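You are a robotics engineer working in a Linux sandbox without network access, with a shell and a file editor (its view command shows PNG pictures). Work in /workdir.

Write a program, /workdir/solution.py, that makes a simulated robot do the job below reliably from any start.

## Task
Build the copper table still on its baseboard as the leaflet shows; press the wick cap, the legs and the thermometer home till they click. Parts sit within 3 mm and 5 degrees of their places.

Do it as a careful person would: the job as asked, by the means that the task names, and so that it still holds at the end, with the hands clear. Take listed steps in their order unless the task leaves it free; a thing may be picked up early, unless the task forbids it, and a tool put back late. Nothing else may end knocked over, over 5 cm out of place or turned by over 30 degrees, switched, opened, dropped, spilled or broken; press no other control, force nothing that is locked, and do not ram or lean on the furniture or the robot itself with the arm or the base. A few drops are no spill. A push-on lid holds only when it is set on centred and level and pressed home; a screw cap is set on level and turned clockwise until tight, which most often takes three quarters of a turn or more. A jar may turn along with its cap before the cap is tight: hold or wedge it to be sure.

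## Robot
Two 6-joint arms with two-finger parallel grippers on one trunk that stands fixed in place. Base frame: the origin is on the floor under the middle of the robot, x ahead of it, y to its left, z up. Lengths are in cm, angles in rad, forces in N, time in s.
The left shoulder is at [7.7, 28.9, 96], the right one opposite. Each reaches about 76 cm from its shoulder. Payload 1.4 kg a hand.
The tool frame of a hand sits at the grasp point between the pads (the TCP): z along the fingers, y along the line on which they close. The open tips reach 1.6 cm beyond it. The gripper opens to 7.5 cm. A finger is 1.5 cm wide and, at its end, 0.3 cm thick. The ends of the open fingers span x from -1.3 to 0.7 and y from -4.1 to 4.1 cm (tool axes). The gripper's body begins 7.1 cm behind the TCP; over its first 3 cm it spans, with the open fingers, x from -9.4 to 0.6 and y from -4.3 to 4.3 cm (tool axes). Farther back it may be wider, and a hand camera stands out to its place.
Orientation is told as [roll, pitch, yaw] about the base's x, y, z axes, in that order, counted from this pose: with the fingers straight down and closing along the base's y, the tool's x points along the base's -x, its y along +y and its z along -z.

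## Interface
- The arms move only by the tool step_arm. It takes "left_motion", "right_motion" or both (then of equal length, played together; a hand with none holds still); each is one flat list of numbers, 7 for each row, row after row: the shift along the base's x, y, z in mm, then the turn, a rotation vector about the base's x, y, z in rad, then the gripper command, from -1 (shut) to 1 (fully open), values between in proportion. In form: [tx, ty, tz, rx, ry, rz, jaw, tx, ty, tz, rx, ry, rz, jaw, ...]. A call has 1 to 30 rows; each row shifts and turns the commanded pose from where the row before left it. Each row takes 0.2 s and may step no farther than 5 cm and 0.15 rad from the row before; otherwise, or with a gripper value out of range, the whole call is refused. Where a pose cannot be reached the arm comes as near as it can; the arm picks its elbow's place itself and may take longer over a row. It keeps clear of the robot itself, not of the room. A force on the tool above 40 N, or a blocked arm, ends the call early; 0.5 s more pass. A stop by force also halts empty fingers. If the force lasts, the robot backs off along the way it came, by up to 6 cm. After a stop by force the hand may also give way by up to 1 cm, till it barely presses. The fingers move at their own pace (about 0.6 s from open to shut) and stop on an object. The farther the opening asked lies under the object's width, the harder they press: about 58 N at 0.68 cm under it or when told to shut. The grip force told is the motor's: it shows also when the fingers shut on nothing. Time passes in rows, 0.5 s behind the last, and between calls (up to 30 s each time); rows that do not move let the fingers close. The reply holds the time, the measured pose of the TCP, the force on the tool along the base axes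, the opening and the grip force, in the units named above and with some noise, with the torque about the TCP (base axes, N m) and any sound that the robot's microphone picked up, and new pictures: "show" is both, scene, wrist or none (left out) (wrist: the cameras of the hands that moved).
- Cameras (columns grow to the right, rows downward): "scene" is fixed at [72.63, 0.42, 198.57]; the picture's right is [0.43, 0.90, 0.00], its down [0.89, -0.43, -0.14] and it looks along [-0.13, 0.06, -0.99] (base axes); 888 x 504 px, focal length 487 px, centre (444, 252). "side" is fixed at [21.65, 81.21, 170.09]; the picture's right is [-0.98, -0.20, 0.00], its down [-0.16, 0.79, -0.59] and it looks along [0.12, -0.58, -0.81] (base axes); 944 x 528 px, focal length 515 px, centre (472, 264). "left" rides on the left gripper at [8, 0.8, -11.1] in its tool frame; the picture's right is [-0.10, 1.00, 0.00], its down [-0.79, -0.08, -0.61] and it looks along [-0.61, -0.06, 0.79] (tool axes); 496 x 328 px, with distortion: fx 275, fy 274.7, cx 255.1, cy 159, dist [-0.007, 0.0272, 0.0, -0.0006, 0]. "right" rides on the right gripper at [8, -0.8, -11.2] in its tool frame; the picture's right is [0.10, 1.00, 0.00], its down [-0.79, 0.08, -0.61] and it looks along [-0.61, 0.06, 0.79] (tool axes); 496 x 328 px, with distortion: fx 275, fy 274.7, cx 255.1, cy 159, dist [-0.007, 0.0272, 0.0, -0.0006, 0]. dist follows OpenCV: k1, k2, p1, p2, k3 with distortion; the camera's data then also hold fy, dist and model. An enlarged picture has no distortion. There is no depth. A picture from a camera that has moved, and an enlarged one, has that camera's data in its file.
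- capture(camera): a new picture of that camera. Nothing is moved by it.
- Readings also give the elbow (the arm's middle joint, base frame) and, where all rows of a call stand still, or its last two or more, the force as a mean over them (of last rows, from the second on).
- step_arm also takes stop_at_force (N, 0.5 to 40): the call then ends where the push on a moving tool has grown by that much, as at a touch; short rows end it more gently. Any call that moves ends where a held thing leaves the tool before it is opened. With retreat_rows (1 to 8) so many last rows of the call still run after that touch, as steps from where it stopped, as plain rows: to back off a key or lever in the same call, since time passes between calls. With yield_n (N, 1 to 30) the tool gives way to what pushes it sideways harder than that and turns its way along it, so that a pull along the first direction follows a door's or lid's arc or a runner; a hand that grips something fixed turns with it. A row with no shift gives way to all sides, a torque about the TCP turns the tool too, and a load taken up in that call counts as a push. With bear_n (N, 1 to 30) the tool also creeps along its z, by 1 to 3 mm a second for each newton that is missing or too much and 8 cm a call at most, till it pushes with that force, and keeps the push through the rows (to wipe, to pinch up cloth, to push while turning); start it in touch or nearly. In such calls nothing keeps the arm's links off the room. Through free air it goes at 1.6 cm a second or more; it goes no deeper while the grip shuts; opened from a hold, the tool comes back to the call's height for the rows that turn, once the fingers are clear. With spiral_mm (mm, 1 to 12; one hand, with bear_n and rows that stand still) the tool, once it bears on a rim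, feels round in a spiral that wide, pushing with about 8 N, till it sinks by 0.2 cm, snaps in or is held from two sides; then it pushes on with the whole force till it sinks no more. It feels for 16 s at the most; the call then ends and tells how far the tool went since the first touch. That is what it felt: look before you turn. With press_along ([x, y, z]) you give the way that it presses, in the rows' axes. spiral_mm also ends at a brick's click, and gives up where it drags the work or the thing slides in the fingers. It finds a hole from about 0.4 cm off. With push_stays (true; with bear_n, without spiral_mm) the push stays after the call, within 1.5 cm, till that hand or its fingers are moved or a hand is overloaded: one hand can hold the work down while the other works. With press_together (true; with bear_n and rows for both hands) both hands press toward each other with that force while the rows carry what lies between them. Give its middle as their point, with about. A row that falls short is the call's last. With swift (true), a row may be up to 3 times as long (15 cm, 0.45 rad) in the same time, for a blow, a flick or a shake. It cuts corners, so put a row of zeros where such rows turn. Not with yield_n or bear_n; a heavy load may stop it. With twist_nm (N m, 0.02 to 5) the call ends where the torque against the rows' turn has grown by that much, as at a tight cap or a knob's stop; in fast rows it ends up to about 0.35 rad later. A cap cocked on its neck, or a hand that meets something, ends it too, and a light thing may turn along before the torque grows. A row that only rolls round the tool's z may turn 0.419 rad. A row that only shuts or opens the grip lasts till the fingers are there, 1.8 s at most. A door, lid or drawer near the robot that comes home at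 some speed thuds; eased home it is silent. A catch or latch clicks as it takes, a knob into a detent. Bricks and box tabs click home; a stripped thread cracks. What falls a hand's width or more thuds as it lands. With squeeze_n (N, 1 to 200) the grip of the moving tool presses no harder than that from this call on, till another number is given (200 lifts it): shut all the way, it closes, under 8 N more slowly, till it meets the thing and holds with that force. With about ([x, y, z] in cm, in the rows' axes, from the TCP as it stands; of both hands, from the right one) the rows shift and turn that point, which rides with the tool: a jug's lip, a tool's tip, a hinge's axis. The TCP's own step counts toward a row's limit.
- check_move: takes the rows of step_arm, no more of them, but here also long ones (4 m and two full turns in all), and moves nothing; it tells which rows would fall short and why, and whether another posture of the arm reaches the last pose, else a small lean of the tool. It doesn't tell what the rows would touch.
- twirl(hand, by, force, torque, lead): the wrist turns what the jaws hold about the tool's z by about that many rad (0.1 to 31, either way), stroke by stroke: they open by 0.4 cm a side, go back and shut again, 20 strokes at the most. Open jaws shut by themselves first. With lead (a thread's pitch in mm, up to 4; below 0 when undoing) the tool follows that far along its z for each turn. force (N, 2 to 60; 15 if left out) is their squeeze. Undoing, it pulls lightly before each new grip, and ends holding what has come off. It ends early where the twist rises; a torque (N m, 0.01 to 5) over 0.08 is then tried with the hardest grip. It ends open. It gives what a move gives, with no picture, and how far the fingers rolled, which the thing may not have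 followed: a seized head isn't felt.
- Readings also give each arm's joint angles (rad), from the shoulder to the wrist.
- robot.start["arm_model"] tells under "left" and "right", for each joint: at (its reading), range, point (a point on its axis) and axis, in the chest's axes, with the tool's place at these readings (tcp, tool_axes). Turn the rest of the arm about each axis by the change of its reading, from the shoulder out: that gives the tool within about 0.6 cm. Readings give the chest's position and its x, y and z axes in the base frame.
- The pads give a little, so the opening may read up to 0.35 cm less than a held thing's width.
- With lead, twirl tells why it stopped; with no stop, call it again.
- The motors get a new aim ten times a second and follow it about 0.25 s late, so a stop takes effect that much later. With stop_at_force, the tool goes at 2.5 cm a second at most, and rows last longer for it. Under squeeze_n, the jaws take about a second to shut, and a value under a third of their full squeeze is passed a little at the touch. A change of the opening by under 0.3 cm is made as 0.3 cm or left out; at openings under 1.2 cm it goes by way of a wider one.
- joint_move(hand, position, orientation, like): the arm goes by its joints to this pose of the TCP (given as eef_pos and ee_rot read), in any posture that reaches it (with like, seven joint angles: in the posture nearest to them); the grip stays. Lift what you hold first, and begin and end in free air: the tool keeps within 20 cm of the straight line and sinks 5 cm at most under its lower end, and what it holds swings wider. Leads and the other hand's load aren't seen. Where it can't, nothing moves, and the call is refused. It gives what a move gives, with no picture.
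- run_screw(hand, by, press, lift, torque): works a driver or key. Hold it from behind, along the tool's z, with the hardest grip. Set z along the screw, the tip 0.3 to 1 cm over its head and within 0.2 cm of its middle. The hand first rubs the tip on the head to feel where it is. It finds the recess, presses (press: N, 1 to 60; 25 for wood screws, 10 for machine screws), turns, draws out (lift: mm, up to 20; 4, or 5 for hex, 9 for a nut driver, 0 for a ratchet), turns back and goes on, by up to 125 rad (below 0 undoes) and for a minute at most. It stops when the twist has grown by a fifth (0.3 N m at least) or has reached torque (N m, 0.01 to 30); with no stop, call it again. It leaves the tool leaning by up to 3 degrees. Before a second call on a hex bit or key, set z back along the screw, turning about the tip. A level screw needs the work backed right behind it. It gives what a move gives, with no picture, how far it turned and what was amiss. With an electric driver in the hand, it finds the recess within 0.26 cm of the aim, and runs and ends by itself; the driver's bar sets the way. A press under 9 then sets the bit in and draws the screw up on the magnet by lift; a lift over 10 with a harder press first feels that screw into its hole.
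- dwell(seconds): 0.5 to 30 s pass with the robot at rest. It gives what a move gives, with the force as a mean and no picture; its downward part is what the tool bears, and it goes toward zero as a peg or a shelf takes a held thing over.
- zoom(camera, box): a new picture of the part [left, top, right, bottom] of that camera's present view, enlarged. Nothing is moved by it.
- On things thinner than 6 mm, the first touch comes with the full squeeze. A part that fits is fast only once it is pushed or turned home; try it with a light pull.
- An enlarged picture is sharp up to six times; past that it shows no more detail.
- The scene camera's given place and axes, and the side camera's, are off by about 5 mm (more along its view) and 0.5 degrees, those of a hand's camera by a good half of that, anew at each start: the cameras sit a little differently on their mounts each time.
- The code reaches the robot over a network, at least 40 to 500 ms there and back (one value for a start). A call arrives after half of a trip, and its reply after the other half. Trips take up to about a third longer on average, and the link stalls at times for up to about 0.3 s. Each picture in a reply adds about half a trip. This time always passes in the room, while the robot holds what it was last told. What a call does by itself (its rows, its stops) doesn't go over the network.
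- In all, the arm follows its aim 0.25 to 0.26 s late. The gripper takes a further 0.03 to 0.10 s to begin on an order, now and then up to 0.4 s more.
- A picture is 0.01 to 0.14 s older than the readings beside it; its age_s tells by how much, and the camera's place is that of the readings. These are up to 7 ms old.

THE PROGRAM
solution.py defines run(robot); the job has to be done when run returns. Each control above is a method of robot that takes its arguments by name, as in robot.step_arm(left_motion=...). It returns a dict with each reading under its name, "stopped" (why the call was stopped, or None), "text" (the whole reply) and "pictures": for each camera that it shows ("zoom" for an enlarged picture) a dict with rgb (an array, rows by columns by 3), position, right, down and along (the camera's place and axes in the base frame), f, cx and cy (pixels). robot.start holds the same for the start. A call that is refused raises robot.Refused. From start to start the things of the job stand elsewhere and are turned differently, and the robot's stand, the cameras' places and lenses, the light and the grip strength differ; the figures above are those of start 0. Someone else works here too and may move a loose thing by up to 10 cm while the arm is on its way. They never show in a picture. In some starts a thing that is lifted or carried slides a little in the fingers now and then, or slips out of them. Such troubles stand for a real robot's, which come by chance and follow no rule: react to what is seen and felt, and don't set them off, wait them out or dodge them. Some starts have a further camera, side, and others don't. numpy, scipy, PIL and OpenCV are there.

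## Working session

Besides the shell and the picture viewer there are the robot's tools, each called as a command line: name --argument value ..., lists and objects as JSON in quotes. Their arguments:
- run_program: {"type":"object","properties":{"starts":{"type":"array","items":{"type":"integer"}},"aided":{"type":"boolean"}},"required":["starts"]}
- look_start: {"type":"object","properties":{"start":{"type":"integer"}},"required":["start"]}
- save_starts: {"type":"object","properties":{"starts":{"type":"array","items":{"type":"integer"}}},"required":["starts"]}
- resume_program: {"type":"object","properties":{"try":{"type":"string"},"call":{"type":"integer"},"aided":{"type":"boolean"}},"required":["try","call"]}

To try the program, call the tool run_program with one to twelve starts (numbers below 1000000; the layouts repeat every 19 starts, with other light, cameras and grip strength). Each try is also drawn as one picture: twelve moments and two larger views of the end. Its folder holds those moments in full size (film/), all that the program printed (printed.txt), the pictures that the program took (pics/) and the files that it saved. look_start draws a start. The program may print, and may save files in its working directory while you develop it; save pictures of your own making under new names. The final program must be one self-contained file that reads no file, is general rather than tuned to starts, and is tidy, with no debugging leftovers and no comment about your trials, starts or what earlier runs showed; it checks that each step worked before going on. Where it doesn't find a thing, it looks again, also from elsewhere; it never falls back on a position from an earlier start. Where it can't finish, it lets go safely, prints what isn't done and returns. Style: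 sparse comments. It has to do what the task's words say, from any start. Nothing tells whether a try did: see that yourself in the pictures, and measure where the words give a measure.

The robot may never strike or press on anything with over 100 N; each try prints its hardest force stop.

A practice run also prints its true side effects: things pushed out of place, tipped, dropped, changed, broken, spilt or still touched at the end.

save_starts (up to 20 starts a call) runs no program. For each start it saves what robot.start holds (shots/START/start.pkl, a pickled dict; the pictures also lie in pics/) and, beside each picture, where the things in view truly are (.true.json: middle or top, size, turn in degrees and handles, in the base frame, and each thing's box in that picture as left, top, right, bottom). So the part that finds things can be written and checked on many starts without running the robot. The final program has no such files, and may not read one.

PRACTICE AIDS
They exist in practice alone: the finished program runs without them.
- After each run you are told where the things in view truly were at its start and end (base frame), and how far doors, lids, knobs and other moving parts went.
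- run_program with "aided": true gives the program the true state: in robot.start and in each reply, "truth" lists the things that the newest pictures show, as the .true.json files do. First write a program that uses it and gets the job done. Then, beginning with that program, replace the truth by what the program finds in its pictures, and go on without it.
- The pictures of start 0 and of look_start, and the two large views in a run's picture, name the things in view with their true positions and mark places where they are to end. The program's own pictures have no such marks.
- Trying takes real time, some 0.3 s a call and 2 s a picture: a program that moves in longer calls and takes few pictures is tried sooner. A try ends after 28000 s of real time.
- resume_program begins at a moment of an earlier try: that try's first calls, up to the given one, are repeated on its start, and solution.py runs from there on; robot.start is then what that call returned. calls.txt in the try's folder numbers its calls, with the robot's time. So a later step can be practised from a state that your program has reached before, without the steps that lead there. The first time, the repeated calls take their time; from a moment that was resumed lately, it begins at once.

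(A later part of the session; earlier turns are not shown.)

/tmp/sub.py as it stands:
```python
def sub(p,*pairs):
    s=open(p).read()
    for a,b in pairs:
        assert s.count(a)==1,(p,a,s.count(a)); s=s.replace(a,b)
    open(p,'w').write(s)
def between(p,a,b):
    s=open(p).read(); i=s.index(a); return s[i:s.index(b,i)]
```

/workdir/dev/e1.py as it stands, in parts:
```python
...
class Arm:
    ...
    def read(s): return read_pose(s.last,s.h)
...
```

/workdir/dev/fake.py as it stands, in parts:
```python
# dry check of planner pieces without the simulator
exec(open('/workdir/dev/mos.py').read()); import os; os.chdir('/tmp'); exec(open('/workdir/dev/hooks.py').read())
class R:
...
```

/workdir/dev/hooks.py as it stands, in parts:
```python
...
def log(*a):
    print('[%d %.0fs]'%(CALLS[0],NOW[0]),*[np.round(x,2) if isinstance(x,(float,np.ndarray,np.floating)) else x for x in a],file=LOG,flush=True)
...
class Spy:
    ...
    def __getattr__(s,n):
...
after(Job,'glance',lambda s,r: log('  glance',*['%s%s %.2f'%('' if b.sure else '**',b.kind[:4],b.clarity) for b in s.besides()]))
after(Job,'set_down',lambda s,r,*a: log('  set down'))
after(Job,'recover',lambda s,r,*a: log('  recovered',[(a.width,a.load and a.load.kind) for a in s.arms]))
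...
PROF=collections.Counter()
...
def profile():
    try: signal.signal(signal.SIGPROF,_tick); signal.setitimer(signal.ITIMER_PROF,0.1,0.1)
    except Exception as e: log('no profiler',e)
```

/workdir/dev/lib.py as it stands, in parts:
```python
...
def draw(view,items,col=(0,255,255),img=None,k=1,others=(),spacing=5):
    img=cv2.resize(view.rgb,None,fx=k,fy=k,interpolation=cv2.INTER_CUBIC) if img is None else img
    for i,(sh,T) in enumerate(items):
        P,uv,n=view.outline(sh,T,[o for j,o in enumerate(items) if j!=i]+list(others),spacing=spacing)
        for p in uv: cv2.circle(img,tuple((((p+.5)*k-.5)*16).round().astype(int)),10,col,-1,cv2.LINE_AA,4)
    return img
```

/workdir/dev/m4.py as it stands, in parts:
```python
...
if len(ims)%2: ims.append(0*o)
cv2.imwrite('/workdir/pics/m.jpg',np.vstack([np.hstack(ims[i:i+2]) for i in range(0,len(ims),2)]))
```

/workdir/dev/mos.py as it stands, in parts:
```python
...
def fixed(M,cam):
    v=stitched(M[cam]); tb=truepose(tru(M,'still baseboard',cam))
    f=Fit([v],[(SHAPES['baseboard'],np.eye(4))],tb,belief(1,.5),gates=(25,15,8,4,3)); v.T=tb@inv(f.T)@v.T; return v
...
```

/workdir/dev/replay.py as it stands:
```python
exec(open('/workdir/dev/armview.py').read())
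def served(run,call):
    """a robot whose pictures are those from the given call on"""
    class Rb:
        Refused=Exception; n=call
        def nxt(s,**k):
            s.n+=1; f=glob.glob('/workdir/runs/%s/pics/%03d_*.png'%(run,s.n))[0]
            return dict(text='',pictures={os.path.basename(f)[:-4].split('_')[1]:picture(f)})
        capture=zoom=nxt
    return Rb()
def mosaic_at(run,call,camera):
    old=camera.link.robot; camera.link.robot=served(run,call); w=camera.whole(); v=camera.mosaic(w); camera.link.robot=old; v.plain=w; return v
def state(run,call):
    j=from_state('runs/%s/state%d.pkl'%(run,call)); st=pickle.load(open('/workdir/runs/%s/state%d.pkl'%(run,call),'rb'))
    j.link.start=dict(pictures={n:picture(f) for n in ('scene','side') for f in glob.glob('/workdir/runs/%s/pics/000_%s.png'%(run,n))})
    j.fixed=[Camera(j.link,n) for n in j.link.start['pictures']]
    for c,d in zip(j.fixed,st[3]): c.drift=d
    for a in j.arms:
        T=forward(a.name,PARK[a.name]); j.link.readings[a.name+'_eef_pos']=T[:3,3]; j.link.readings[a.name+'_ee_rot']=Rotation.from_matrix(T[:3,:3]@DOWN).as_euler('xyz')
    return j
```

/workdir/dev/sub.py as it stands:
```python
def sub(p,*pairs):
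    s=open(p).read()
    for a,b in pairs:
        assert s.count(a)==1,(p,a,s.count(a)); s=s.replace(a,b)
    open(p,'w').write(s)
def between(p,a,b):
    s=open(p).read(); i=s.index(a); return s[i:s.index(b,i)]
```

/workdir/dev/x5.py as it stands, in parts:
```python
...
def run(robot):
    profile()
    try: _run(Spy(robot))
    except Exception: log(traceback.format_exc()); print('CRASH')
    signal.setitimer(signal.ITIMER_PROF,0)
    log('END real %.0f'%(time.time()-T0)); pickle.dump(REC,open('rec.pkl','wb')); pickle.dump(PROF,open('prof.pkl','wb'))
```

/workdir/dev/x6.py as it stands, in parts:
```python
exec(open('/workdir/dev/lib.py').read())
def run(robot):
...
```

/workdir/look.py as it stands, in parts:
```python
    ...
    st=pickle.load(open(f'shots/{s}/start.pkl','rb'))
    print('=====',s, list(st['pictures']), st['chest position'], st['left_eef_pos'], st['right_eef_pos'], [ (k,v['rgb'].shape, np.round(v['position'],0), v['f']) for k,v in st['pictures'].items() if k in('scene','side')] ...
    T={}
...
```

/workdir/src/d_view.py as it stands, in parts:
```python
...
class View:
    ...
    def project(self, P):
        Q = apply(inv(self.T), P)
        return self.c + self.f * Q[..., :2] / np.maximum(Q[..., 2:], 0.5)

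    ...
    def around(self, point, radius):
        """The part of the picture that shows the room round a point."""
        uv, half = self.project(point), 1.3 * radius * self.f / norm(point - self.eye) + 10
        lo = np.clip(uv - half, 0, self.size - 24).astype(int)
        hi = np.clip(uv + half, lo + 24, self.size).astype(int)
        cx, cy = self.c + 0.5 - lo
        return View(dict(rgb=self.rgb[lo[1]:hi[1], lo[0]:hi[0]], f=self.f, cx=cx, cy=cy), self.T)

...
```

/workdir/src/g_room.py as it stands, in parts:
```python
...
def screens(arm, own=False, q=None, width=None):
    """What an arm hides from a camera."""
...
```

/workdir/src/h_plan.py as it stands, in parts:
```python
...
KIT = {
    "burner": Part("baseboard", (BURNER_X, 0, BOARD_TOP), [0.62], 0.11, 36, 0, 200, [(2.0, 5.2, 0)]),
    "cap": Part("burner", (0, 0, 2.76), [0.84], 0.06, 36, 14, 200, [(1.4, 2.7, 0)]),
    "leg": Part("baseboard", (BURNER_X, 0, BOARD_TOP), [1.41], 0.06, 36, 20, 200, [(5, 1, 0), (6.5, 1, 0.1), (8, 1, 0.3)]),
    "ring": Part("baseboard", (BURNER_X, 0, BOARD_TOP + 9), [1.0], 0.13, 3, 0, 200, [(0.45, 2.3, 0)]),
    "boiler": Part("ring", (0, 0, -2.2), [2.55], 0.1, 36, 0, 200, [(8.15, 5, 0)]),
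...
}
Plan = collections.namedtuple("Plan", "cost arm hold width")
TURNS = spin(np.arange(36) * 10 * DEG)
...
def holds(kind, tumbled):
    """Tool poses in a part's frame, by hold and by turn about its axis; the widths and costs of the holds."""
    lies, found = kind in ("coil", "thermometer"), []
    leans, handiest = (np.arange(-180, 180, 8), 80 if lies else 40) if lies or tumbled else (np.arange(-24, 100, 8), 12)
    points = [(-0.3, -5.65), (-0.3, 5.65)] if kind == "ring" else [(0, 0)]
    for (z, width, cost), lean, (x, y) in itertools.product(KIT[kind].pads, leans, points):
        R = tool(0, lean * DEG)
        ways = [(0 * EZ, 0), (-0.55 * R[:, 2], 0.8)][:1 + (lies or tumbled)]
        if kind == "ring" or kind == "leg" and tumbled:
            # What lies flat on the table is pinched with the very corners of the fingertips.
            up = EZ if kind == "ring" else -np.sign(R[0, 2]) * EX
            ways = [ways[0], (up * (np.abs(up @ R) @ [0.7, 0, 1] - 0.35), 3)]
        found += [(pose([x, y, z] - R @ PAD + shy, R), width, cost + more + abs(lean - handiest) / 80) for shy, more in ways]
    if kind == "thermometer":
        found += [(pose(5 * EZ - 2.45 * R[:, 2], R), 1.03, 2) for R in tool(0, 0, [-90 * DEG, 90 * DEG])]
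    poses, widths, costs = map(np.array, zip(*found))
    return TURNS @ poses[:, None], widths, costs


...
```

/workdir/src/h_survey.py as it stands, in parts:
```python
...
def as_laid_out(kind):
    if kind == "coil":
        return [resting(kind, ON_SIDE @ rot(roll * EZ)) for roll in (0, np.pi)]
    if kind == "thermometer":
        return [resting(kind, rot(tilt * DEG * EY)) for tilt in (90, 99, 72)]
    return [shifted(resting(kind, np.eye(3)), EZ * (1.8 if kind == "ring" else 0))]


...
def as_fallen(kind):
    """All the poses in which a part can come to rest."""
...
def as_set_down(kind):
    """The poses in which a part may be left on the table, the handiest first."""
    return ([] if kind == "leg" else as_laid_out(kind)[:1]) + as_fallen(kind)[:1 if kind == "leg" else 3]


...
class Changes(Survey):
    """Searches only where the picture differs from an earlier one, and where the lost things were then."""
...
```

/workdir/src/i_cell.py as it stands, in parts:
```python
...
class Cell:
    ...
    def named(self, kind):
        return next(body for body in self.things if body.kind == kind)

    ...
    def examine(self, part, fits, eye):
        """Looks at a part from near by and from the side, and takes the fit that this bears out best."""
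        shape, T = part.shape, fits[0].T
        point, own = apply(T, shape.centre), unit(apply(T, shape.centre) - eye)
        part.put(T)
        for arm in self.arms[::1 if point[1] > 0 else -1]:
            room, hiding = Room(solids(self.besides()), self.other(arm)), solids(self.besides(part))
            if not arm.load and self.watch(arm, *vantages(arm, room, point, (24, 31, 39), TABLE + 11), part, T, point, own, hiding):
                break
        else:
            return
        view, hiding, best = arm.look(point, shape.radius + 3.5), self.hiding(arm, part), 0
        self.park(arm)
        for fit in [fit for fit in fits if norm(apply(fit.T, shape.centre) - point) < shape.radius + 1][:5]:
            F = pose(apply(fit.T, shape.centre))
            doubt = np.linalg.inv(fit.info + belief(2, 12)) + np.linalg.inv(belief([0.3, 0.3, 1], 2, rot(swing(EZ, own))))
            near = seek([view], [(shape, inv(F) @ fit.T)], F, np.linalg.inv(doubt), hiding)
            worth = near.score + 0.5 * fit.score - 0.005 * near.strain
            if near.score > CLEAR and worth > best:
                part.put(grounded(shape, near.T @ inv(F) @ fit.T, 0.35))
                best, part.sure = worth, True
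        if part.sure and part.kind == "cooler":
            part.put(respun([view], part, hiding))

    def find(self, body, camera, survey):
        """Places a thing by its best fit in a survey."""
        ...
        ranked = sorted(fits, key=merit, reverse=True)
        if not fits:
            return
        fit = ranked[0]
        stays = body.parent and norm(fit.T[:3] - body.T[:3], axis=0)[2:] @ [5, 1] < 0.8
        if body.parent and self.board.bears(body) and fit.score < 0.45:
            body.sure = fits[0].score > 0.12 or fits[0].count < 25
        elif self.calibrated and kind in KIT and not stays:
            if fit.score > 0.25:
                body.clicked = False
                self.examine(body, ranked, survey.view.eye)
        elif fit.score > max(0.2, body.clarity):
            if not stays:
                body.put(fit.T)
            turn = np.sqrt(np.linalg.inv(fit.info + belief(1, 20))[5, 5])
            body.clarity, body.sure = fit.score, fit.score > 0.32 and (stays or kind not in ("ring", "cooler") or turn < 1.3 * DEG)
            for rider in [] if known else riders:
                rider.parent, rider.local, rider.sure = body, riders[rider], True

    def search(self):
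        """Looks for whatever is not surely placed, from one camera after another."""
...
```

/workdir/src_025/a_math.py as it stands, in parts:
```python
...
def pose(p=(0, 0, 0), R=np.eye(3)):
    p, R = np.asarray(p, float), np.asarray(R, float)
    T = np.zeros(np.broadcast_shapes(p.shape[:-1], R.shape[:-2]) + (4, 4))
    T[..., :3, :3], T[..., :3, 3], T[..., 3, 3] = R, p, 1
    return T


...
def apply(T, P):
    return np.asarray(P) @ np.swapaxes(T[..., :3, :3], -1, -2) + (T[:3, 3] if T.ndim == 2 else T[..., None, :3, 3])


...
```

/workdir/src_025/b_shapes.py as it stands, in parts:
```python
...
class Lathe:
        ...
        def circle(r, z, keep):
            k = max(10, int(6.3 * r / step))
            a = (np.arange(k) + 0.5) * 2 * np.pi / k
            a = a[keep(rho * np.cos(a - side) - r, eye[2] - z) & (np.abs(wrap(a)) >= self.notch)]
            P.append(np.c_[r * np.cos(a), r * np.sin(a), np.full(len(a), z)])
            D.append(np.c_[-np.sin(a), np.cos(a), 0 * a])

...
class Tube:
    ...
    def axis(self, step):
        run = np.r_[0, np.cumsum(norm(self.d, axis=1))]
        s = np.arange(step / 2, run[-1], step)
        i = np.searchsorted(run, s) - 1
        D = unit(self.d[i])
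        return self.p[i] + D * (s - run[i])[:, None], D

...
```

```bash
cd /workdir; cp -r src src_026; python3 - <<'E'
exec(open('dev/sub.py').read())
sub('src/h_plan.py',
('''Plan = collections''','''# Further pads for a part that has fallen over, each with its distance from the axis.
SPARE = {"burner": [(1, 5.2, 0.5, 0)], "sieve": [(1.9, 4.58, 1, 0)], "boiler": [(2.75, 9.5, 9, 0)][:0], "head": [(2.2, 0.91, 2, 13)]}
Plan = collections'''.replace(', "boiler": [(2.75, 9.5, 9, 0)][:0]','')),
('''    for (z, width, cost), lean, (x, y) in itertools.product(KIT[kind].pads, leans, points):''',
'''    pads = [(*pad, 0) for pad in KIT[kind].pads] + SPARE.get(kind, []) * tumbled
    for (z, width, cost, aside), lean, (x, y) in itertools.product(pads, leans, points):'''),
('''        found += [(pose([x, y, z] - R @ PAD + shy, R), width, cost + more + abs(lean - handiest) / 80) for shy, more in ways]''',
'''        found += [(pose(aside * EX) @ TURNS @ pose([x, y, z] - R @ PAD + shy, R), width, cost + more + abs(lean - handiest) / 80)
                  for shy, more in ways]'''),
('''[(pose(5 * EZ - 2.45 * R[:, 2], R), 1.03, 2)''','''[(TURNS @ pose(5 * EZ - 2.45 * R[:, 2], R), 1.03, 2)'''),
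('''    poses, widths, costs = map(np.array, zip(*found))
    return TURNS @ poses[:, None], widths, costs''','''    return tuple(map(np.array, zip(*found)))'''))
sub('src/h_survey.py',
('''    return ([] if kind == "leg" else as_laid_out(kind)[:1]) + as_fallen(kind)[:1 if kind == "leg" else 3]''',
'''    return as_laid_out(kind)[:kind != "leg"] + [T for T in as_fallen(kind) if abs(T[2, 2]) < 0.6 or kind == "ring"][:2 - (kind == "ring")]'''))
E
grep -n "SPARE" src/*.py; (timeout 500 python3 dev/tumble.py 19 20 21 22 23 24 25 26 > /tmp/tu1.txt 2>&1 &) ; timeout 500 python3 dev/tumble.py 27 28 29 30 31 32 33 34; cat /tmp/tu1.txt
```

```text
src/h_plan.py:22:SPARE = {"burner": [(1, 5.2, 0.5, 0)], "sieve": [(1.9, 4.58, 1, 0)], "head": [(2.2, 0.91, 2, 13)]}
src/h_plan.py:35:    pads = [(*pad, 0) for pad in KIT[kind].pads] + SPARE.get(kind, []) * tumbled
27 bur@35,36/145:1.5>90>1.4 cap@46,16/91:3.2 leg@58,-14/89:7.0 rin@42,26/0:4.2 boi@36,47/176:FAIL sie@43,59/179:3.2>84>0.2 gla@22,5/89:FAIL coo@42,-31/89:2.2 coi@80,-27/175:6.3>89>0.2 hea@36,-14/117:3.9 the@52,-41/70:1.9 34s
28 bur@49,43/90:1.7 cap@31,22/131:5.3>91>3.7 leg@62,-30/89:8.1>89>5.4(15s) rin@49,46/0:4.2 boi@37,27/115:4.2 sie@33,44/135:2.5>84>0.4 gla@56,4/179:FAIL coo@37,-34/89:3.1>0>0.4 coi@52,-54/175:3.0>89>0.1 hea@43,-32/116:FAIL the@32,-13/180:4.4>89>0.8 38s
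29 bur@22,20/145:3.5>90>0.5 cap@27,26/91:2.6 leg@58,-8/89:6.7>89>5.2(17s) rin@43,47/0:4.2 boi@37,55/176:FAIL sie@38,42/84:0.4 gla@61,1/180:4.9>89>0.5 coo@25,11/89:0.9 coi@31,-27/111:2.1 hea@33,-19/117:4.2 the@58,-12/70:2.1 34s
30 bur@34,23/145:2.8>90>0.5 cap@38,4/91:1.7>91>1.6 leg@62,-21/89:FAIL rin@62,30/0:4.3 boi@28,34/176:FAIL sie@58,50/84:0.4 gla@34,-8/89:0.8>89>0.6 coo@29,-14/89:1.0>0>0.6 coi@47,-35/111:3.4>89>0.1 hea@41,-24/117:4.3>116>4.4 the@66,-37/70:3.6 34s
31 bur@42,17/180:2.5>90>0.6 cap@31,8/91:2.8 leg@56,-17/89:7.4>89>5.3(16s) rin@66,40/0:4.4 boi@34,30/115:0.9 sie@41,37/84:0.4 gla@27,-10/180:3.1>89>0.4 coo@34,-25/89:1.0 coi@81,-48/111:FAIL hea@37,-39/116:5.6 the@64,-27/70:2.0>89>1.0 32s
32 bur@70,16/180:3.9>90>0.7 cap@34,-19/91:4.0 leg@69,-8/89:FAIL rin@64,55/0:5.0 boi@41,34/176:FAIL sie@51,63/84:2.6>84>0.3 gla@45,-31/89:1.7>0>0.2 coo@34,-21/89:1.9>0>1.0 coi@72,-23/111:4.9>89>0.2 hea@47,-15/116:4.2 the@64,-3/180:6.2>89>1.1 26s
33 bur@24,-11/179:2.8>90>0.5 cap@57,-5/91:2.5>91>1.6 leg@49,-20/89:6.9 rin@60,20/0:4.6 boi@32,22/115:0.8 sie@34,31/180:2.5>84>0.4 gla@32,-23/180:4.0>89>0.5 coo@34,-49/89:0.8 coi@51,-52/175:3.0>89>0.1 hea@38,-33/117:4.2>116>4.2 the@20,-31/179:4.2>89>0.8 31s
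34 bur@27,-8/180:1.9>90>1.3 cap@56,15/60:2.0 leg@55,-22/89:6.9 rin@54,28/0:4.2 boi@24,35/176:FAIL sie@38,37/135:2.9>84>0.7 gla@46,-44/180:3.4>89>0.8 coo@36,-25/89:0.6 coi@68,-59/90:4.6>89>0.1 hea@28,-46/117:3.8 the@59,-41/70:1.4 32s
burner [np.float64(0.0), np.float64(180.0), np.float64(145.0), np.float64(90.0)]
cap [np.float64(0.0), np.float64(132.0), np.float64(92.0), np.float64(60.0), np.float64(180.0)]
leg [np.float64(90.0)]
ring [np.float64(0.0), np.float64(180.0)]
boiler [np.float64(0.0), np.float64(116.0), np.float64(72.0), np.float64(177.0)]
sieve [np.float64(0.0), np.float64(84.0), np.float64(136.0), np.float64(180.0)]
glass [np.float64(90.0), np.float64(0.0), np.float64(180.0)]
cooler [np.float64(90.0), np.float64(89.0), np.float64(90.0), np.float64(90.0), np.float64(90.0)]
coil [np.float64(91.0), np.float64(112.0), np.float64(175.0)]
head [np.float64(116.0), np.float64(117.0), np.float64(1.0), np.float64(117.0)]
thermometer [np.float64(180.0), np.float64(70.0)]
19 bur@59,20/90:1.1>90>0.6 cap@35,-9/131:2.5>91>1.5 leg@51,-12/89:7.3>89>5.3(16s) rin@55,46/0:4.2 boi@33,15/71:0.5 sie@37,47/180:3.1>84>0.2 gla@62,-15/89:5.3>0>0.2 coo@32,-15/89:0.8 coi@71,-36/111:4.8>89>0.1 hea@46,-12/116:FAIL the@62,-5/180:6.2>89>1.0 38s
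20 bur@36,1/180:2.1>90>0.6 cap@45,28/60:2.2 leg@50,-18/89:FAIL rin@67,51/0:4.9 boi@45,40/71:0.4 sie@39,49/84:1.6 gla@38,-26/180:4.4>89>0.8 coo@40,-21/89:1.7>0>0.9 coi@44,-43/175:3.0>89>0.1 hea@43,-28/116:FAIL the@77,-22/70:FAIL 16s
21 bur@32,15/145:2.0>90>0.6 cap@31,-9/131:2.9>91>1.7 leg@60,-21/89:7.1>89>5.4(16s) rin@59,31/0:4.2 boi@39,33/115:1.3 sie@34,42/135:2.5>84>0.3 gla@25,-10/179:3.3>89>0.6 coo@28,-35/89:0.4 coi@58,-57/90:2.6>89>0.2 hea@36,-26/116:5.9 the@33,-54/180:4.5>89>1.0 51s
22 bur@43,24/145:1.6>90>1.0 cap@62,18/60:4.0 leg@50,-26/89:6.5 rin@63,33/0:4.4 boi@34,40/71:0.3 sie@31,26/179:2.4>84>0.7 gla@37,3/180:3.5>89>0.3 coo@40,-14/89:0.8 coi@71,-38/90:3.8>89>0.1 hea@38,-26/116:FAIL the@65,-6/180:6.2>89>1.1 29s
23 bur@32,15/145:1.5>90>0.7 cap@63,-21/131:4.4>91>1.8 leg@64,-24/89:FAIL rin@49,43/0:4.2 boi@33,19/71:0.3 sie@34,49/84:1.4 gla@37,0/180:3.6>89>0.7 coo@28,-11/89:0.9 coi@70,-39/175:5.2>89>0.2 hea@41,-34/116:4.4 the@63,-17/70:3.2>89>1.0 21s
24 bur@26,-17/179:2.2>90>0.5 cap@21,20/60:2.7>91>2.3 leg@44,-19/89:6.6 rin@38,32/0:4.3 boi@35,42/115:2.5 sie@47,45/135:2.9>84>0.3 gla@55,12/89:1.2>89>0.7 coo@26,-44/89:2.8>0>0.1 coi@41,-37/111:3.4>89>0.3 hea@27,-18/117:4.3 the@21,-25/70:1.1 38s
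25 bur@40,9/145:2.3>90>0.6 cap@38,6/91:4.0 leg@68,-5/89:FAIL rin@66,45/0:4.5 boi@41,27/71:0.7 sie@47,48/84:0.4 gla@32,-8/180:3.4>89>0.3 coo@37,-26/89:1.4>0>0.3 coi@72,0/175:6.4>89>0.3 hea@40,-22/116:4.2 the@49,-27/180:4.5>89>0.8 17s
26 bur@27,11/145:2.1>90>0.7 cap@25,12/180:3.4>91>1.6 leg@58,-14/89:6.5 rin@69,34/0:4.5 boi@44,35/176:FAIL sie@31,26/180:2.4>84>0.3 gla@73,2/180:FAIL coo@44,-33/89:1.5>0>0.3 coi@48,-44/175:3.0>89>0.2 hea@32,-29/116:FAIL the@61,-37/180:4.8>89>0.8 32s
```

```bash
cd /workdir; cat dev/armview.py | head -30; ls runs/025_start42/state* runs/025_start49/state* runs/025_start45/state*; grep -n "MISHAP\|STEP\|find" runs/025_start42/log.txt | tail -12 | cut -c1-150;  grep -n "MISHAP\|STEP" runs/025_start49/log.txt | tail -12 | cut -c1-150; grep -n "MISHAP\|STEP" runs/025_start45/log.txt | tail -12 | cut -c1-150
```

```text
__name__='x'; exec(open('/workdir/dev/fake.py').read()); os.chdir('/workdir')
from PIL import Image
def sends(run):
    rec=[r for r in pickle.load(open('/workdir/runs/%s/rec.pkl'%run,'rb')) if r['tag']=='send']
    calls=[l for l in open('/workdir/runs/%s/calls.txt'%run) if 'step_arm' in l]; n=0; out={}
    for r in rec:
        n+=(len(r['aims'])+29)//30
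        if n<=len(calls): out[int(calls[n-1].split()[0])]=r
    return out
def picture(path):
    d=json.load(open(path[:-4]+'.json')); d['rgb']=np.array(Image.open(path).convert('RGB')); return d
def over(view,arm,q,k=1):
    img=cv2.resize(view.rgb,None,fx=k,fy=k,interpolation=cv2.INTER_CUBIC); img=np.uint8(255*(img/255.)**0.6)
    P=balls(arm,q,4.0)[len(FINGERS):]; R=RADII[len(FINGERS):]; m=np.zeros(img.shape[:2],np.uint8)
    for p,r in zip(P,R):
        z=apply(inv(view.T),p)[2]
        if z>r: cv2.circle(m,tuple((view.project(p)*k).astype(int)),int(k*r*view.f/z),1,-1)
    cv2.drawContours(img,cv2.findContours(m,cv2.RETR_LIST,cv2.CHAIN_APPROX_NONE)[0],-1,(0,255,255),1)
    J=apply(arm.drift,chain(arm.name,q)[1]); uv=(view.project(J)*k).astype(int)
    for a,b in zip(uv,uv[1:]): cv2.line(img,tuple(a),tuple(b),(255,0,0),1); cv2.circle(img,tuple(b),3,(255,0,0),-1)
    return img
runs/025_start42/state12.pkl
runs/025_start42/state131.pkl
runs/025_start42/state190.pkl
runs/025_start42/state247.pkl
runs/025_start42/state306.pkl
runs/025_start42/state355.pkl
runs/025_start42/state400.pkl
runs/025_start42/state452.pkl
runs/025_start42/state47.pkl
runs/025_start42/state498.pkl
runs/025_start42/state550.pkl
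runs/025_start42/state739.pkl
runs/025_start42/state839.pkl
runs/025_start42/state858.pkl
runs/025_start42/state875.pkl
runs/025_start42/state892.pkl
runs/025_start42/state909.pkl
runs/025_start42/state928.pkl
runs/025_start42/state93.pkl
runs/025_start42/state945.pkl
runs/025_start42/state962.pkl
runs/025_start45/state110.pkl
runs/025_start45/state125.pkl
runs/025_start45/state139.pkl
runs/025_start45/state190.pkl
runs/025_start45/state23.pkl
runs/025_start45/state247.pkl
runs/025_start45/state296.pkl
runs/025_start45/state341.pkl
runs/025_start45/state399.pkl
runs/025_start45/state442.pkl
runs/025_start45/state501.pkl
runs/025_start45/state578.pkl
runs/025_start45/state605.pkl
runs/025_start45/state634.pkl
runs/025_start45/state637.pkl
runs/025_start45/state640.pkl
runs/025_start45/state643.pkl
runs/025_start45/state646.pkl
runs/025_start45/state649.pkl
runs/025_start49/state12.pkl
runs/025_start49/state128.pkl
runs/025_start49/state181.pkl
runs/025_start49/state224.pkl
runs/025_start49/state273.pkl
runs/025_start49/state320.pkl
runs/025_start49/state349.pkl
runs/025_start49/state365.pkl
runs/025_start49/state381.pkl
runs/025_start49/state397.pkl
runs/025_start49/state414.pkl
runs/025_start49/state430.pkl
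runs/025_start49/state44.pkl
runs/025_start49/state446.pkl
runs/025_start49/state85.pkl
1042:[909 1551s]   find thermometer scene sure 0.36 [ 24.63 -16.06  75.01   0.26]
1043:[909 1551s] STEP thermometer 4 real 2828 cpu 574 mem 297
1047:[912 1585s] MISHAP the thermometer is not where it was
1051:[928 1594s]   find thermometer scene sure 0.38 [21.66 31.49 75.02  0.22]
1052:[928 1594s] STEP thermometer 5 real 2890 cpu 598 mem 297
1056:[930 1625s] MISHAP the thermometer is not where it was
1060:[945 1630s]   find thermometer scene sure 0.42 [ 24.75 -16.52  75.02   0.24]
1061:[945 1630s] STEP thermometer 6 real 2941 cpu 620 mem 297
1066:[947 1666s] MISHAP the thermometer is not where it was
1070:[962 1670s]   find thermometer scene sure 0.37 [ 24.79 -16.51  75.02   0.24]
1071:[962 1670s] STEP thermometer 7 real 3001 cpu 648 mem 297
1076:[964 1701s] MISHAP the thermometer is not where it was
384:[365 606s] STEP boiler 2 real 1137 cpu 209 mem 307
388:[367 617s] MISHAP the boiler is not where it was
393:[381 621s] STEP boiler 3 real 1164 cpu 215 mem 307
397:[383 631s] MISHAP the boiler is not where it was
402:[397 635s] STEP boiler 4 real 1189 cpu 220 mem 307
406:[400 646s] MISHAP the boiler is not where it was
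411:[414 650s] STEP boiler 5 real 1215 cpu 225 mem 307
416:[416 660s] MISHAP the boiler is not where it was
421:[430 664s] STEP boiler 6 real 1241 cpu 230 mem 307
426:[432 674s] MISHAP the boiler is not where it was
431:[446 677s] STEP boiler 7 real 1267 cpu 235 mem 307
436:[448 688s] MISHAP the boiler is not where it was
642:[634 1178s] STEP glass 2 real 2078 cpu 517 mem 324
645:[634 1178s] MISHAP neither hand can bring the glass to its place
648:[637 1178s] STEP glass 3 real 2101 cpu 519 mem 324
651:[637 1178s] MISHAP neither hand can bring the glass to its place
654:[640 1178s] STEP glass 4 real 2106 cpu 520 mem 324
657:[640 1178s] MISHAP neither hand can bring the glass to its place
660:[643 1178s] STEP glass 5 real 2112 cpu 522 mem 324
663:[643 1178s] MISHAP neither hand can bring the glass to its place
666:[646 1178s] STEP glass 6 real 2117 cpu 524 mem 324
669:[646 1178s] MISHAP neither hand can bring the glass to its place
672:[649 1178s] STEP glass 7 real 2122 cpu 526 mem 324
675:[649 1178s] MISHAP neither hand can bring the glass to its place
```

```bash
cd /workdir; cat > /tmp/t2.py <<'E'
exec(open('/workdir/dev/replay.py').read())
ims=[]
for run,st,pic,kind in (('025_start42',839,904,'thermometer'),('025_start49',320,379,'boiler'),('025_start45',578,668,'glass')):
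    j=state(run,st); cam=j.fixed[0]; b=j.named(kind)
    first=mosaic_at(run,2,cam) if glob.glob('runs/%s/pics/003_scene.png'%run) else None
    if first is None: print(sorted(glob.glob('runs/%s/pics/00*png'%run)))
    v=mosaic_at(run,pic-1,cam); b.sure=False; t=time.time()
    sv=Changes(v,first.plain,v.plain,[(b.shape,b.T)],[s for a in j.arms for s in screens(a)])
    got=[]
    j.examine=lambda body,fits,eye: got.extend(fits)
    j.find(b,cam,sv)
    print(run,kind,'%.0fs'%(time.time()-t),sv.fresh.mean())
    for f in got[:5]: print('   %.2f %d'%(f.score,f.count),apply(f.T,b.shape.centre),f.T[:3,2])
    vv=v.around(apply(got[0].T,b.shape.centre),b.shape.radius+4)
    ims.append(cv2.resize(draw(vv,[(b.shape,got[0].T)],k=3),(400,400)))
    ims.append(cv2.resize(np.uint8(sv.flat.rgb*(0.4+0.6*sv.fresh[...,None])),(700,400)))
cv2.imwrite('/workdir/pics/m.jpg',np.vstack([np.hstack(ims[i:i+2]) for i in (0,2,4)])[...,::-1])
E
python3 /tmp/t2.py
```

```text
['runs/025_start42/pics/000_left.png', 'runs/025_start42/pics/000_right.png', 'runs/025_start42/pics/000_scene.png', 'runs/025_start42/pics/000_side.png', 'runs/025_start42/pics/004_scene.png', 'runs/025_start42/pics/005_zoom.png', 'runs/025_start42/pics/006_zoom.png', 'runs/025_start42/pics/007_zoom.png', 'runs/025_start42/pics/008_zoom.png', 'runs/025_start42/pics/009_zoom.png']Traceback (most recent call last):
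  File "/tmp/t2.py", line 7, in <module>
    v=mosaic_at(run,pic-1,cam); b.sure=False; t=time.time()
  File "<string>", line 12, in mosaic_at
  File "/workdir/src/f_arm.py", line 55, in whole
    pic = self.link.call("capture", camera=self.name)["pictures"][self.name]
          ~~~~~~~~~~~~~~~~~~~~~~~~~~~~~~~~~~~~~~~~~~~~~~~~~~~~~~~^^^^^^^^^^^
KeyError: 'scene'
```

```bash
cd /workdir; for r in 025_start42 025_start49 025_start45; do ls runs/$r/pics/*_scene.png | sed 's/.*pics.//' | tr '\n' ' '; echo; done
```

```text
000_scene.png 004_scene.png 1009_scene.png 905_scene.png 922_scene.png 939_scene.png 956_scene.png 975_scene.png 992_scene.png 
000_scene.png 004_scene.png 380_scene.png 396_scene.png 412_scene.png 428_scene.png 445_scene.png 461_scene.png 477_scene.png 
000_scene.png 004_scene.png 071_scene.png 153_scene.png 639_scene.png 669_scene.png 
```

```bash
cd /workdir; sed -i 's/mosaic_at(run,2,cam) if glob.*else None/mosaic_at(run,3,cam)/; s/pic-1/pic/' /tmp/t2.py; python3 /tmp/t2.py
```

```text
025_start42 thermometer 157s 0.1605197562776957
   0.59 49 [ 48.55 -13.13  76.4 ] [-0.49  0.07  0.87]
   0.55 49 [ 49.26 -14.4   75.98] [-0.57  0.42  0.71]
   0.55 49 [ 47.72 -13.33  76.67] [-0.25  0.14  0.96]
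   0.55 49 [ 47.78 -14.16  76.39] [-0.18  0.46  0.87]
   0.55 49 [ 48.53 -12.47  76.4 ] [-0.46 -0.19  0.86]
025_start49 boiler 166s 0.12676697195778297
   0.33 225 [41.59 23.32 78.4 ] [ 0.06  0.01 -1.  ]
   0.38 94 [51.36 11.94 78.39] [ 0.01 -0.06 -1.  ]
   0.34 103 [51.12 11.78 79.63] [-0.27 -0.68  0.68]
   0.31 95 [51.36 12.53 79.08] [-0.31  0.12  0.94]
   0.31 85 [51.35 12.33 78.4 ] [-0.01  0.06 -1.  ]
025_start45 glass 89s 0.11640971406188798
   0.33 196 [65.   -4.51 76.6 ] [ 0.23  0.   -0.97]
   0.33 196 [65.09 -4.58 76.88] [-0.67  0.28  0.68]
   0.32 198 [64.64 -4.31 76.9 ] [-0.49  0.17  0.85]
   0.32 196 [64.76 -4.37 76.65] [-0.28  0.02  0.96]
   0.31 196 [64.81 -4.41 76.84] [ 0.47 -0.15 -0.87]
```

View /workdir/pics/m.jpg

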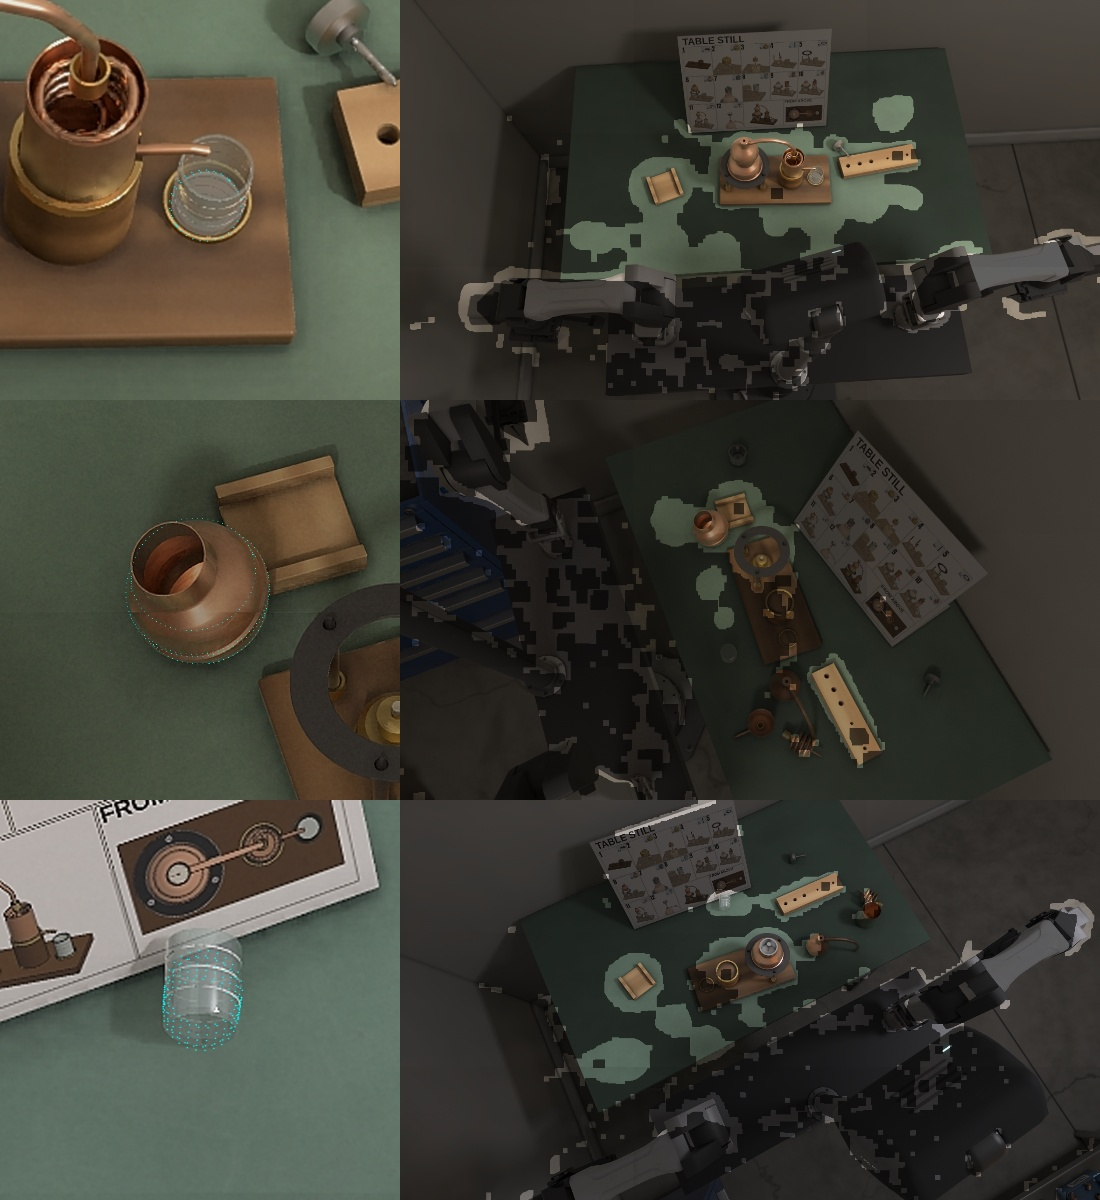

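```bash
cd /workdir; cat > /tmp/t2.py <<'E'
exec(open('/workdir/dev/replay.py').read())
ims=[]
import copy
for run,st,pic,kind,at in (('025_start42',839,904,'thermometer',(57,-22)),('025_start49',320,379,'boiler',(41.6,23.3)),('025_start45',578,668,'glass',(65.5,-4.7))):
    j=state(run,st); cam=j.fixed[0]; b=j.named(kind)
    first=mosaic_at(run,3,cam)
    v=mosaic_at(run,pic,cam); b.sure=False; t=time.time()
    before=copy.copy(v.plain); m=np.zeros(before.rgb.shape[:2],np.uint8)
    cv2.circle(m,tuple(v.plain.project(np.r_[at,77]).astype(int)),int((b.shape.radius+3)*4),1,-1)
    before.rgb=np.where(m[...,None]>0,first.plain.rgb,before.rgb)
    sv=Changes(v,before,v.plain,[(b.shape,b.T)],[s for a in j.arms for s in screens(a)])
    got=[]
    j.examine=lambda body,fits,eye: got.extend(fits)
    j.find(b,cam,sv)
    print(run,kind,'%.0fs'%(time.time()-t),sv.fresh.mean())
    for f in got[:5]: print('   %.2f %d'%(f.score,f.count),apply(f.T,b.shape.centre),f.T[:3,2])
    vv=v.around(apply(got[0].T,b.shape.centre),b.shape.radius+4)
    ims.append(np.hstack([cv2.resize(draw(vv,[(b.shape,g.T)],k=3),(400,400)) for g in got[:3]]))
cv2.imwrite('/workdir/pics/m.jpg',np.vstack(ims)[...,::-1])
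E
python3 /tmp/t2.py
```

```text
025_start42 thermometer 17s 0.0053920097858197935
   0.40 86 [ 24.34 -13.86  76.21] [-0.96 -0.2  -0.2 ]
   0.46 51 [ 54.39 -27.2   74.99] [0.91 0.12 0.39]
   0.43 61 [ 56.81 -22.96  75.97] [0.3  0.64 0.71]
   0.37 70 [ 57.42 -23.02  75.02] [0.65 0.67 0.36]
   0.39 60 [ 51.02 -23.18  77.19] [ 0.4  -0.28 -0.87]
025_start49 boiler 57s 0.015577654056533344
   0.54 253 [41.37 24.3  79.14] [-0.29  0.    0.96]
   0.52 250 [41.38 24.29 79.14] [-0.28  0.02  0.96]
   0.51 253 [41.36 24.29 79.17] [-0.29 -0.02  0.96]
   0.41 222 [41.81 23.28 78.73] [ 0.24  0.11 -0.97]
   0.37 222 [41.71 23.31 78.75] [ 0.19  0.13 -0.97]
025_start45 glass 8s 0.0033584018801410104
   0.35 196 [65.97 -4.98 75.91] [ 0.88 -0.47 -0.  ]
   0.34 196 [65.1  -4.59 76.88] [-0.68  0.29  0.67]
   0.33 196 [64.89 -4.47 76.83] [ 0.44 -0.14 -0.89]
   0.32 196 [64.72 -4.34 76.66] [-0.27  0.02  0.96]
   0.32 196 [64.91 -4.45 76.61] [ 0.25 -0.01 -0.97]
```

View /workdir/pics/m.jpg

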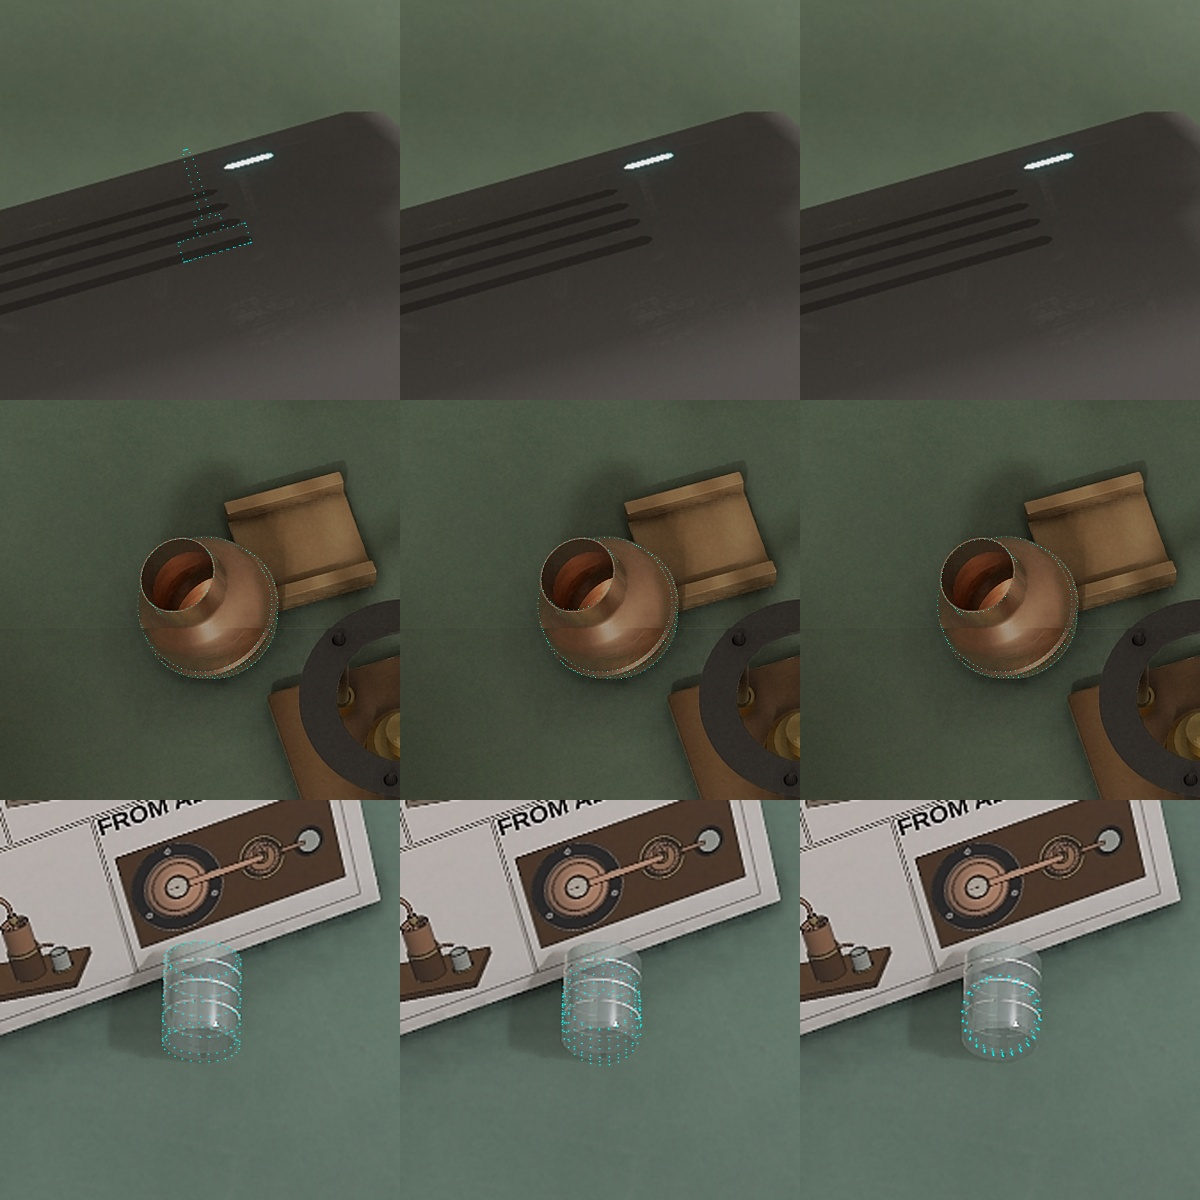

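```bash
cd /workdir; python3 - <<'E'
exec(open('dev/sub.py').read())
sub('src/i_cell.py',
('''        for fit in [fit for fit in fits if norm(apply(fit.T, shape.centre) - point) < shape.radius + 1][:5]:''','''        for fit in fits[:5]:'''),
('''            if fit.score > 0.25:
                body.clicked = False
                self.examine(body, ranked, survey.view.eye)
''','''            ranked = [(apply(fit.T, body.shape.centre), fit) for fit in ranked if fit.score > 0.25]
            for _ in range(3):
                if ranked and not body.sure:
                    near = [fit for point, fit in ranked if norm(point - ranked[0][0]) < body.shape.radius]
                    ranked, body.clicked = [(point, fit) for point, fit in ranked if fit not in near], False
                    self.examine(body, near, survey.view.eye)
'''))
E
cat > dev/x7.py <<'E'
exec(open('/workdir/dev/lib.py').read()); exec(open('/workdir/dev/hooks.py').read())
import re,random
SETS=[['leg0','boiler','glass','head'],['cap','leg2','sieve','thermometer'],['burner','ring','cooler','coil'],['leg1','sieve','coil','thermometer'],
      ['cap','ring','glass','head'],['leg0','leg2','cooler','thermometer'],['burner','leg1','boiler','coil'],['cap','leg1','glass','head']]
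m=re.search(r'start(\d+)',os.getcwd()); ARM=[None]; TODO=[]
class Dropper(Spy):
    def step_arm(s,**k):
        f=Spy.__getattr__(s,'step_arm'); key=ARM[0] and ARM[0][0]+'_motion'
        if key in k and len(k[key])>=7*5:
            rows=np.reshape(k[key],(-1,7)); n=min(random.randint(3,8),len(rows)-1); rows=rows[:n].copy(); rows[-1,6]=min((ARM[0][1]+1.2)/3.75-1,1); ARM[0]=None
            f(**{key:rows.ravel().tolist()}); r=f(**{key:[0,0,0,0,0,0,-1]*3}); r['stopped']='TEST DROP'; log('TEST DROP after row',n); return r
        return f(**k)
_carry=Job.carry
def carry(s,arm,goal):
    p=arm.load; name=p.kind+(str([b for b in s.parts if b.kind=='leg'].index(p)) if p.kind=='leg' else '')
    if name in TODO and sys._getframe(2).f_code.co_name!='set_down' and sys._getframe(1).f_code.co_name!='set_down': TODO.remove(name); ARM[0]=(arm.name,arm.width)
    return _carry(s,arm,goal)
Job.carry=carry
_run=run
def run(robot):
    profile(); seed=int(m.group(1)) if m else int(abs(robot.start['left_eef_pos'][0]*977+robot.start['right_eef_pos'][1]*313+robot.start['left_contact_force'][0]*70)); random.seed(seed)
    TODO.extend(SETS[seed%8]); log('cwd',os.getcwd(),TODO)
    try: _run(Dropper(robot))
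    except Exception: log(traceback.format_exc()); print('CRASH')
    signal.setitimer(signal.ITIMER_PROF,0)
    log('END real %.0f'%(time.time()-T0)); pickle.dump(REC,open('rec.pkl','wb')); pickle.dump(PROF,open('prof.pkl','wb'))
E
echo "exec(open('/workdir/dev/x7.py').read())" > solution.py; python3 -m pyflakes src/*.py 2>/dev/null | head -3; cat src/*.py > /tmp/all.py; python3 -m pyflakes /tmp/all.py 2>&1 | head; python3 /tmp/t2.py 2>&1 | head -3
```

```text
python3.13: No module named pyflakes
025_start42 thermometer 17s 0.0053920097858197935
   0.40 86 [ 24.34 -13.86  76.21] [-0.96 -0.2  -0.2 ]
   0.46 51 [ 54.39 -27.2   74.99] [0.91 0.12 0.39]
```

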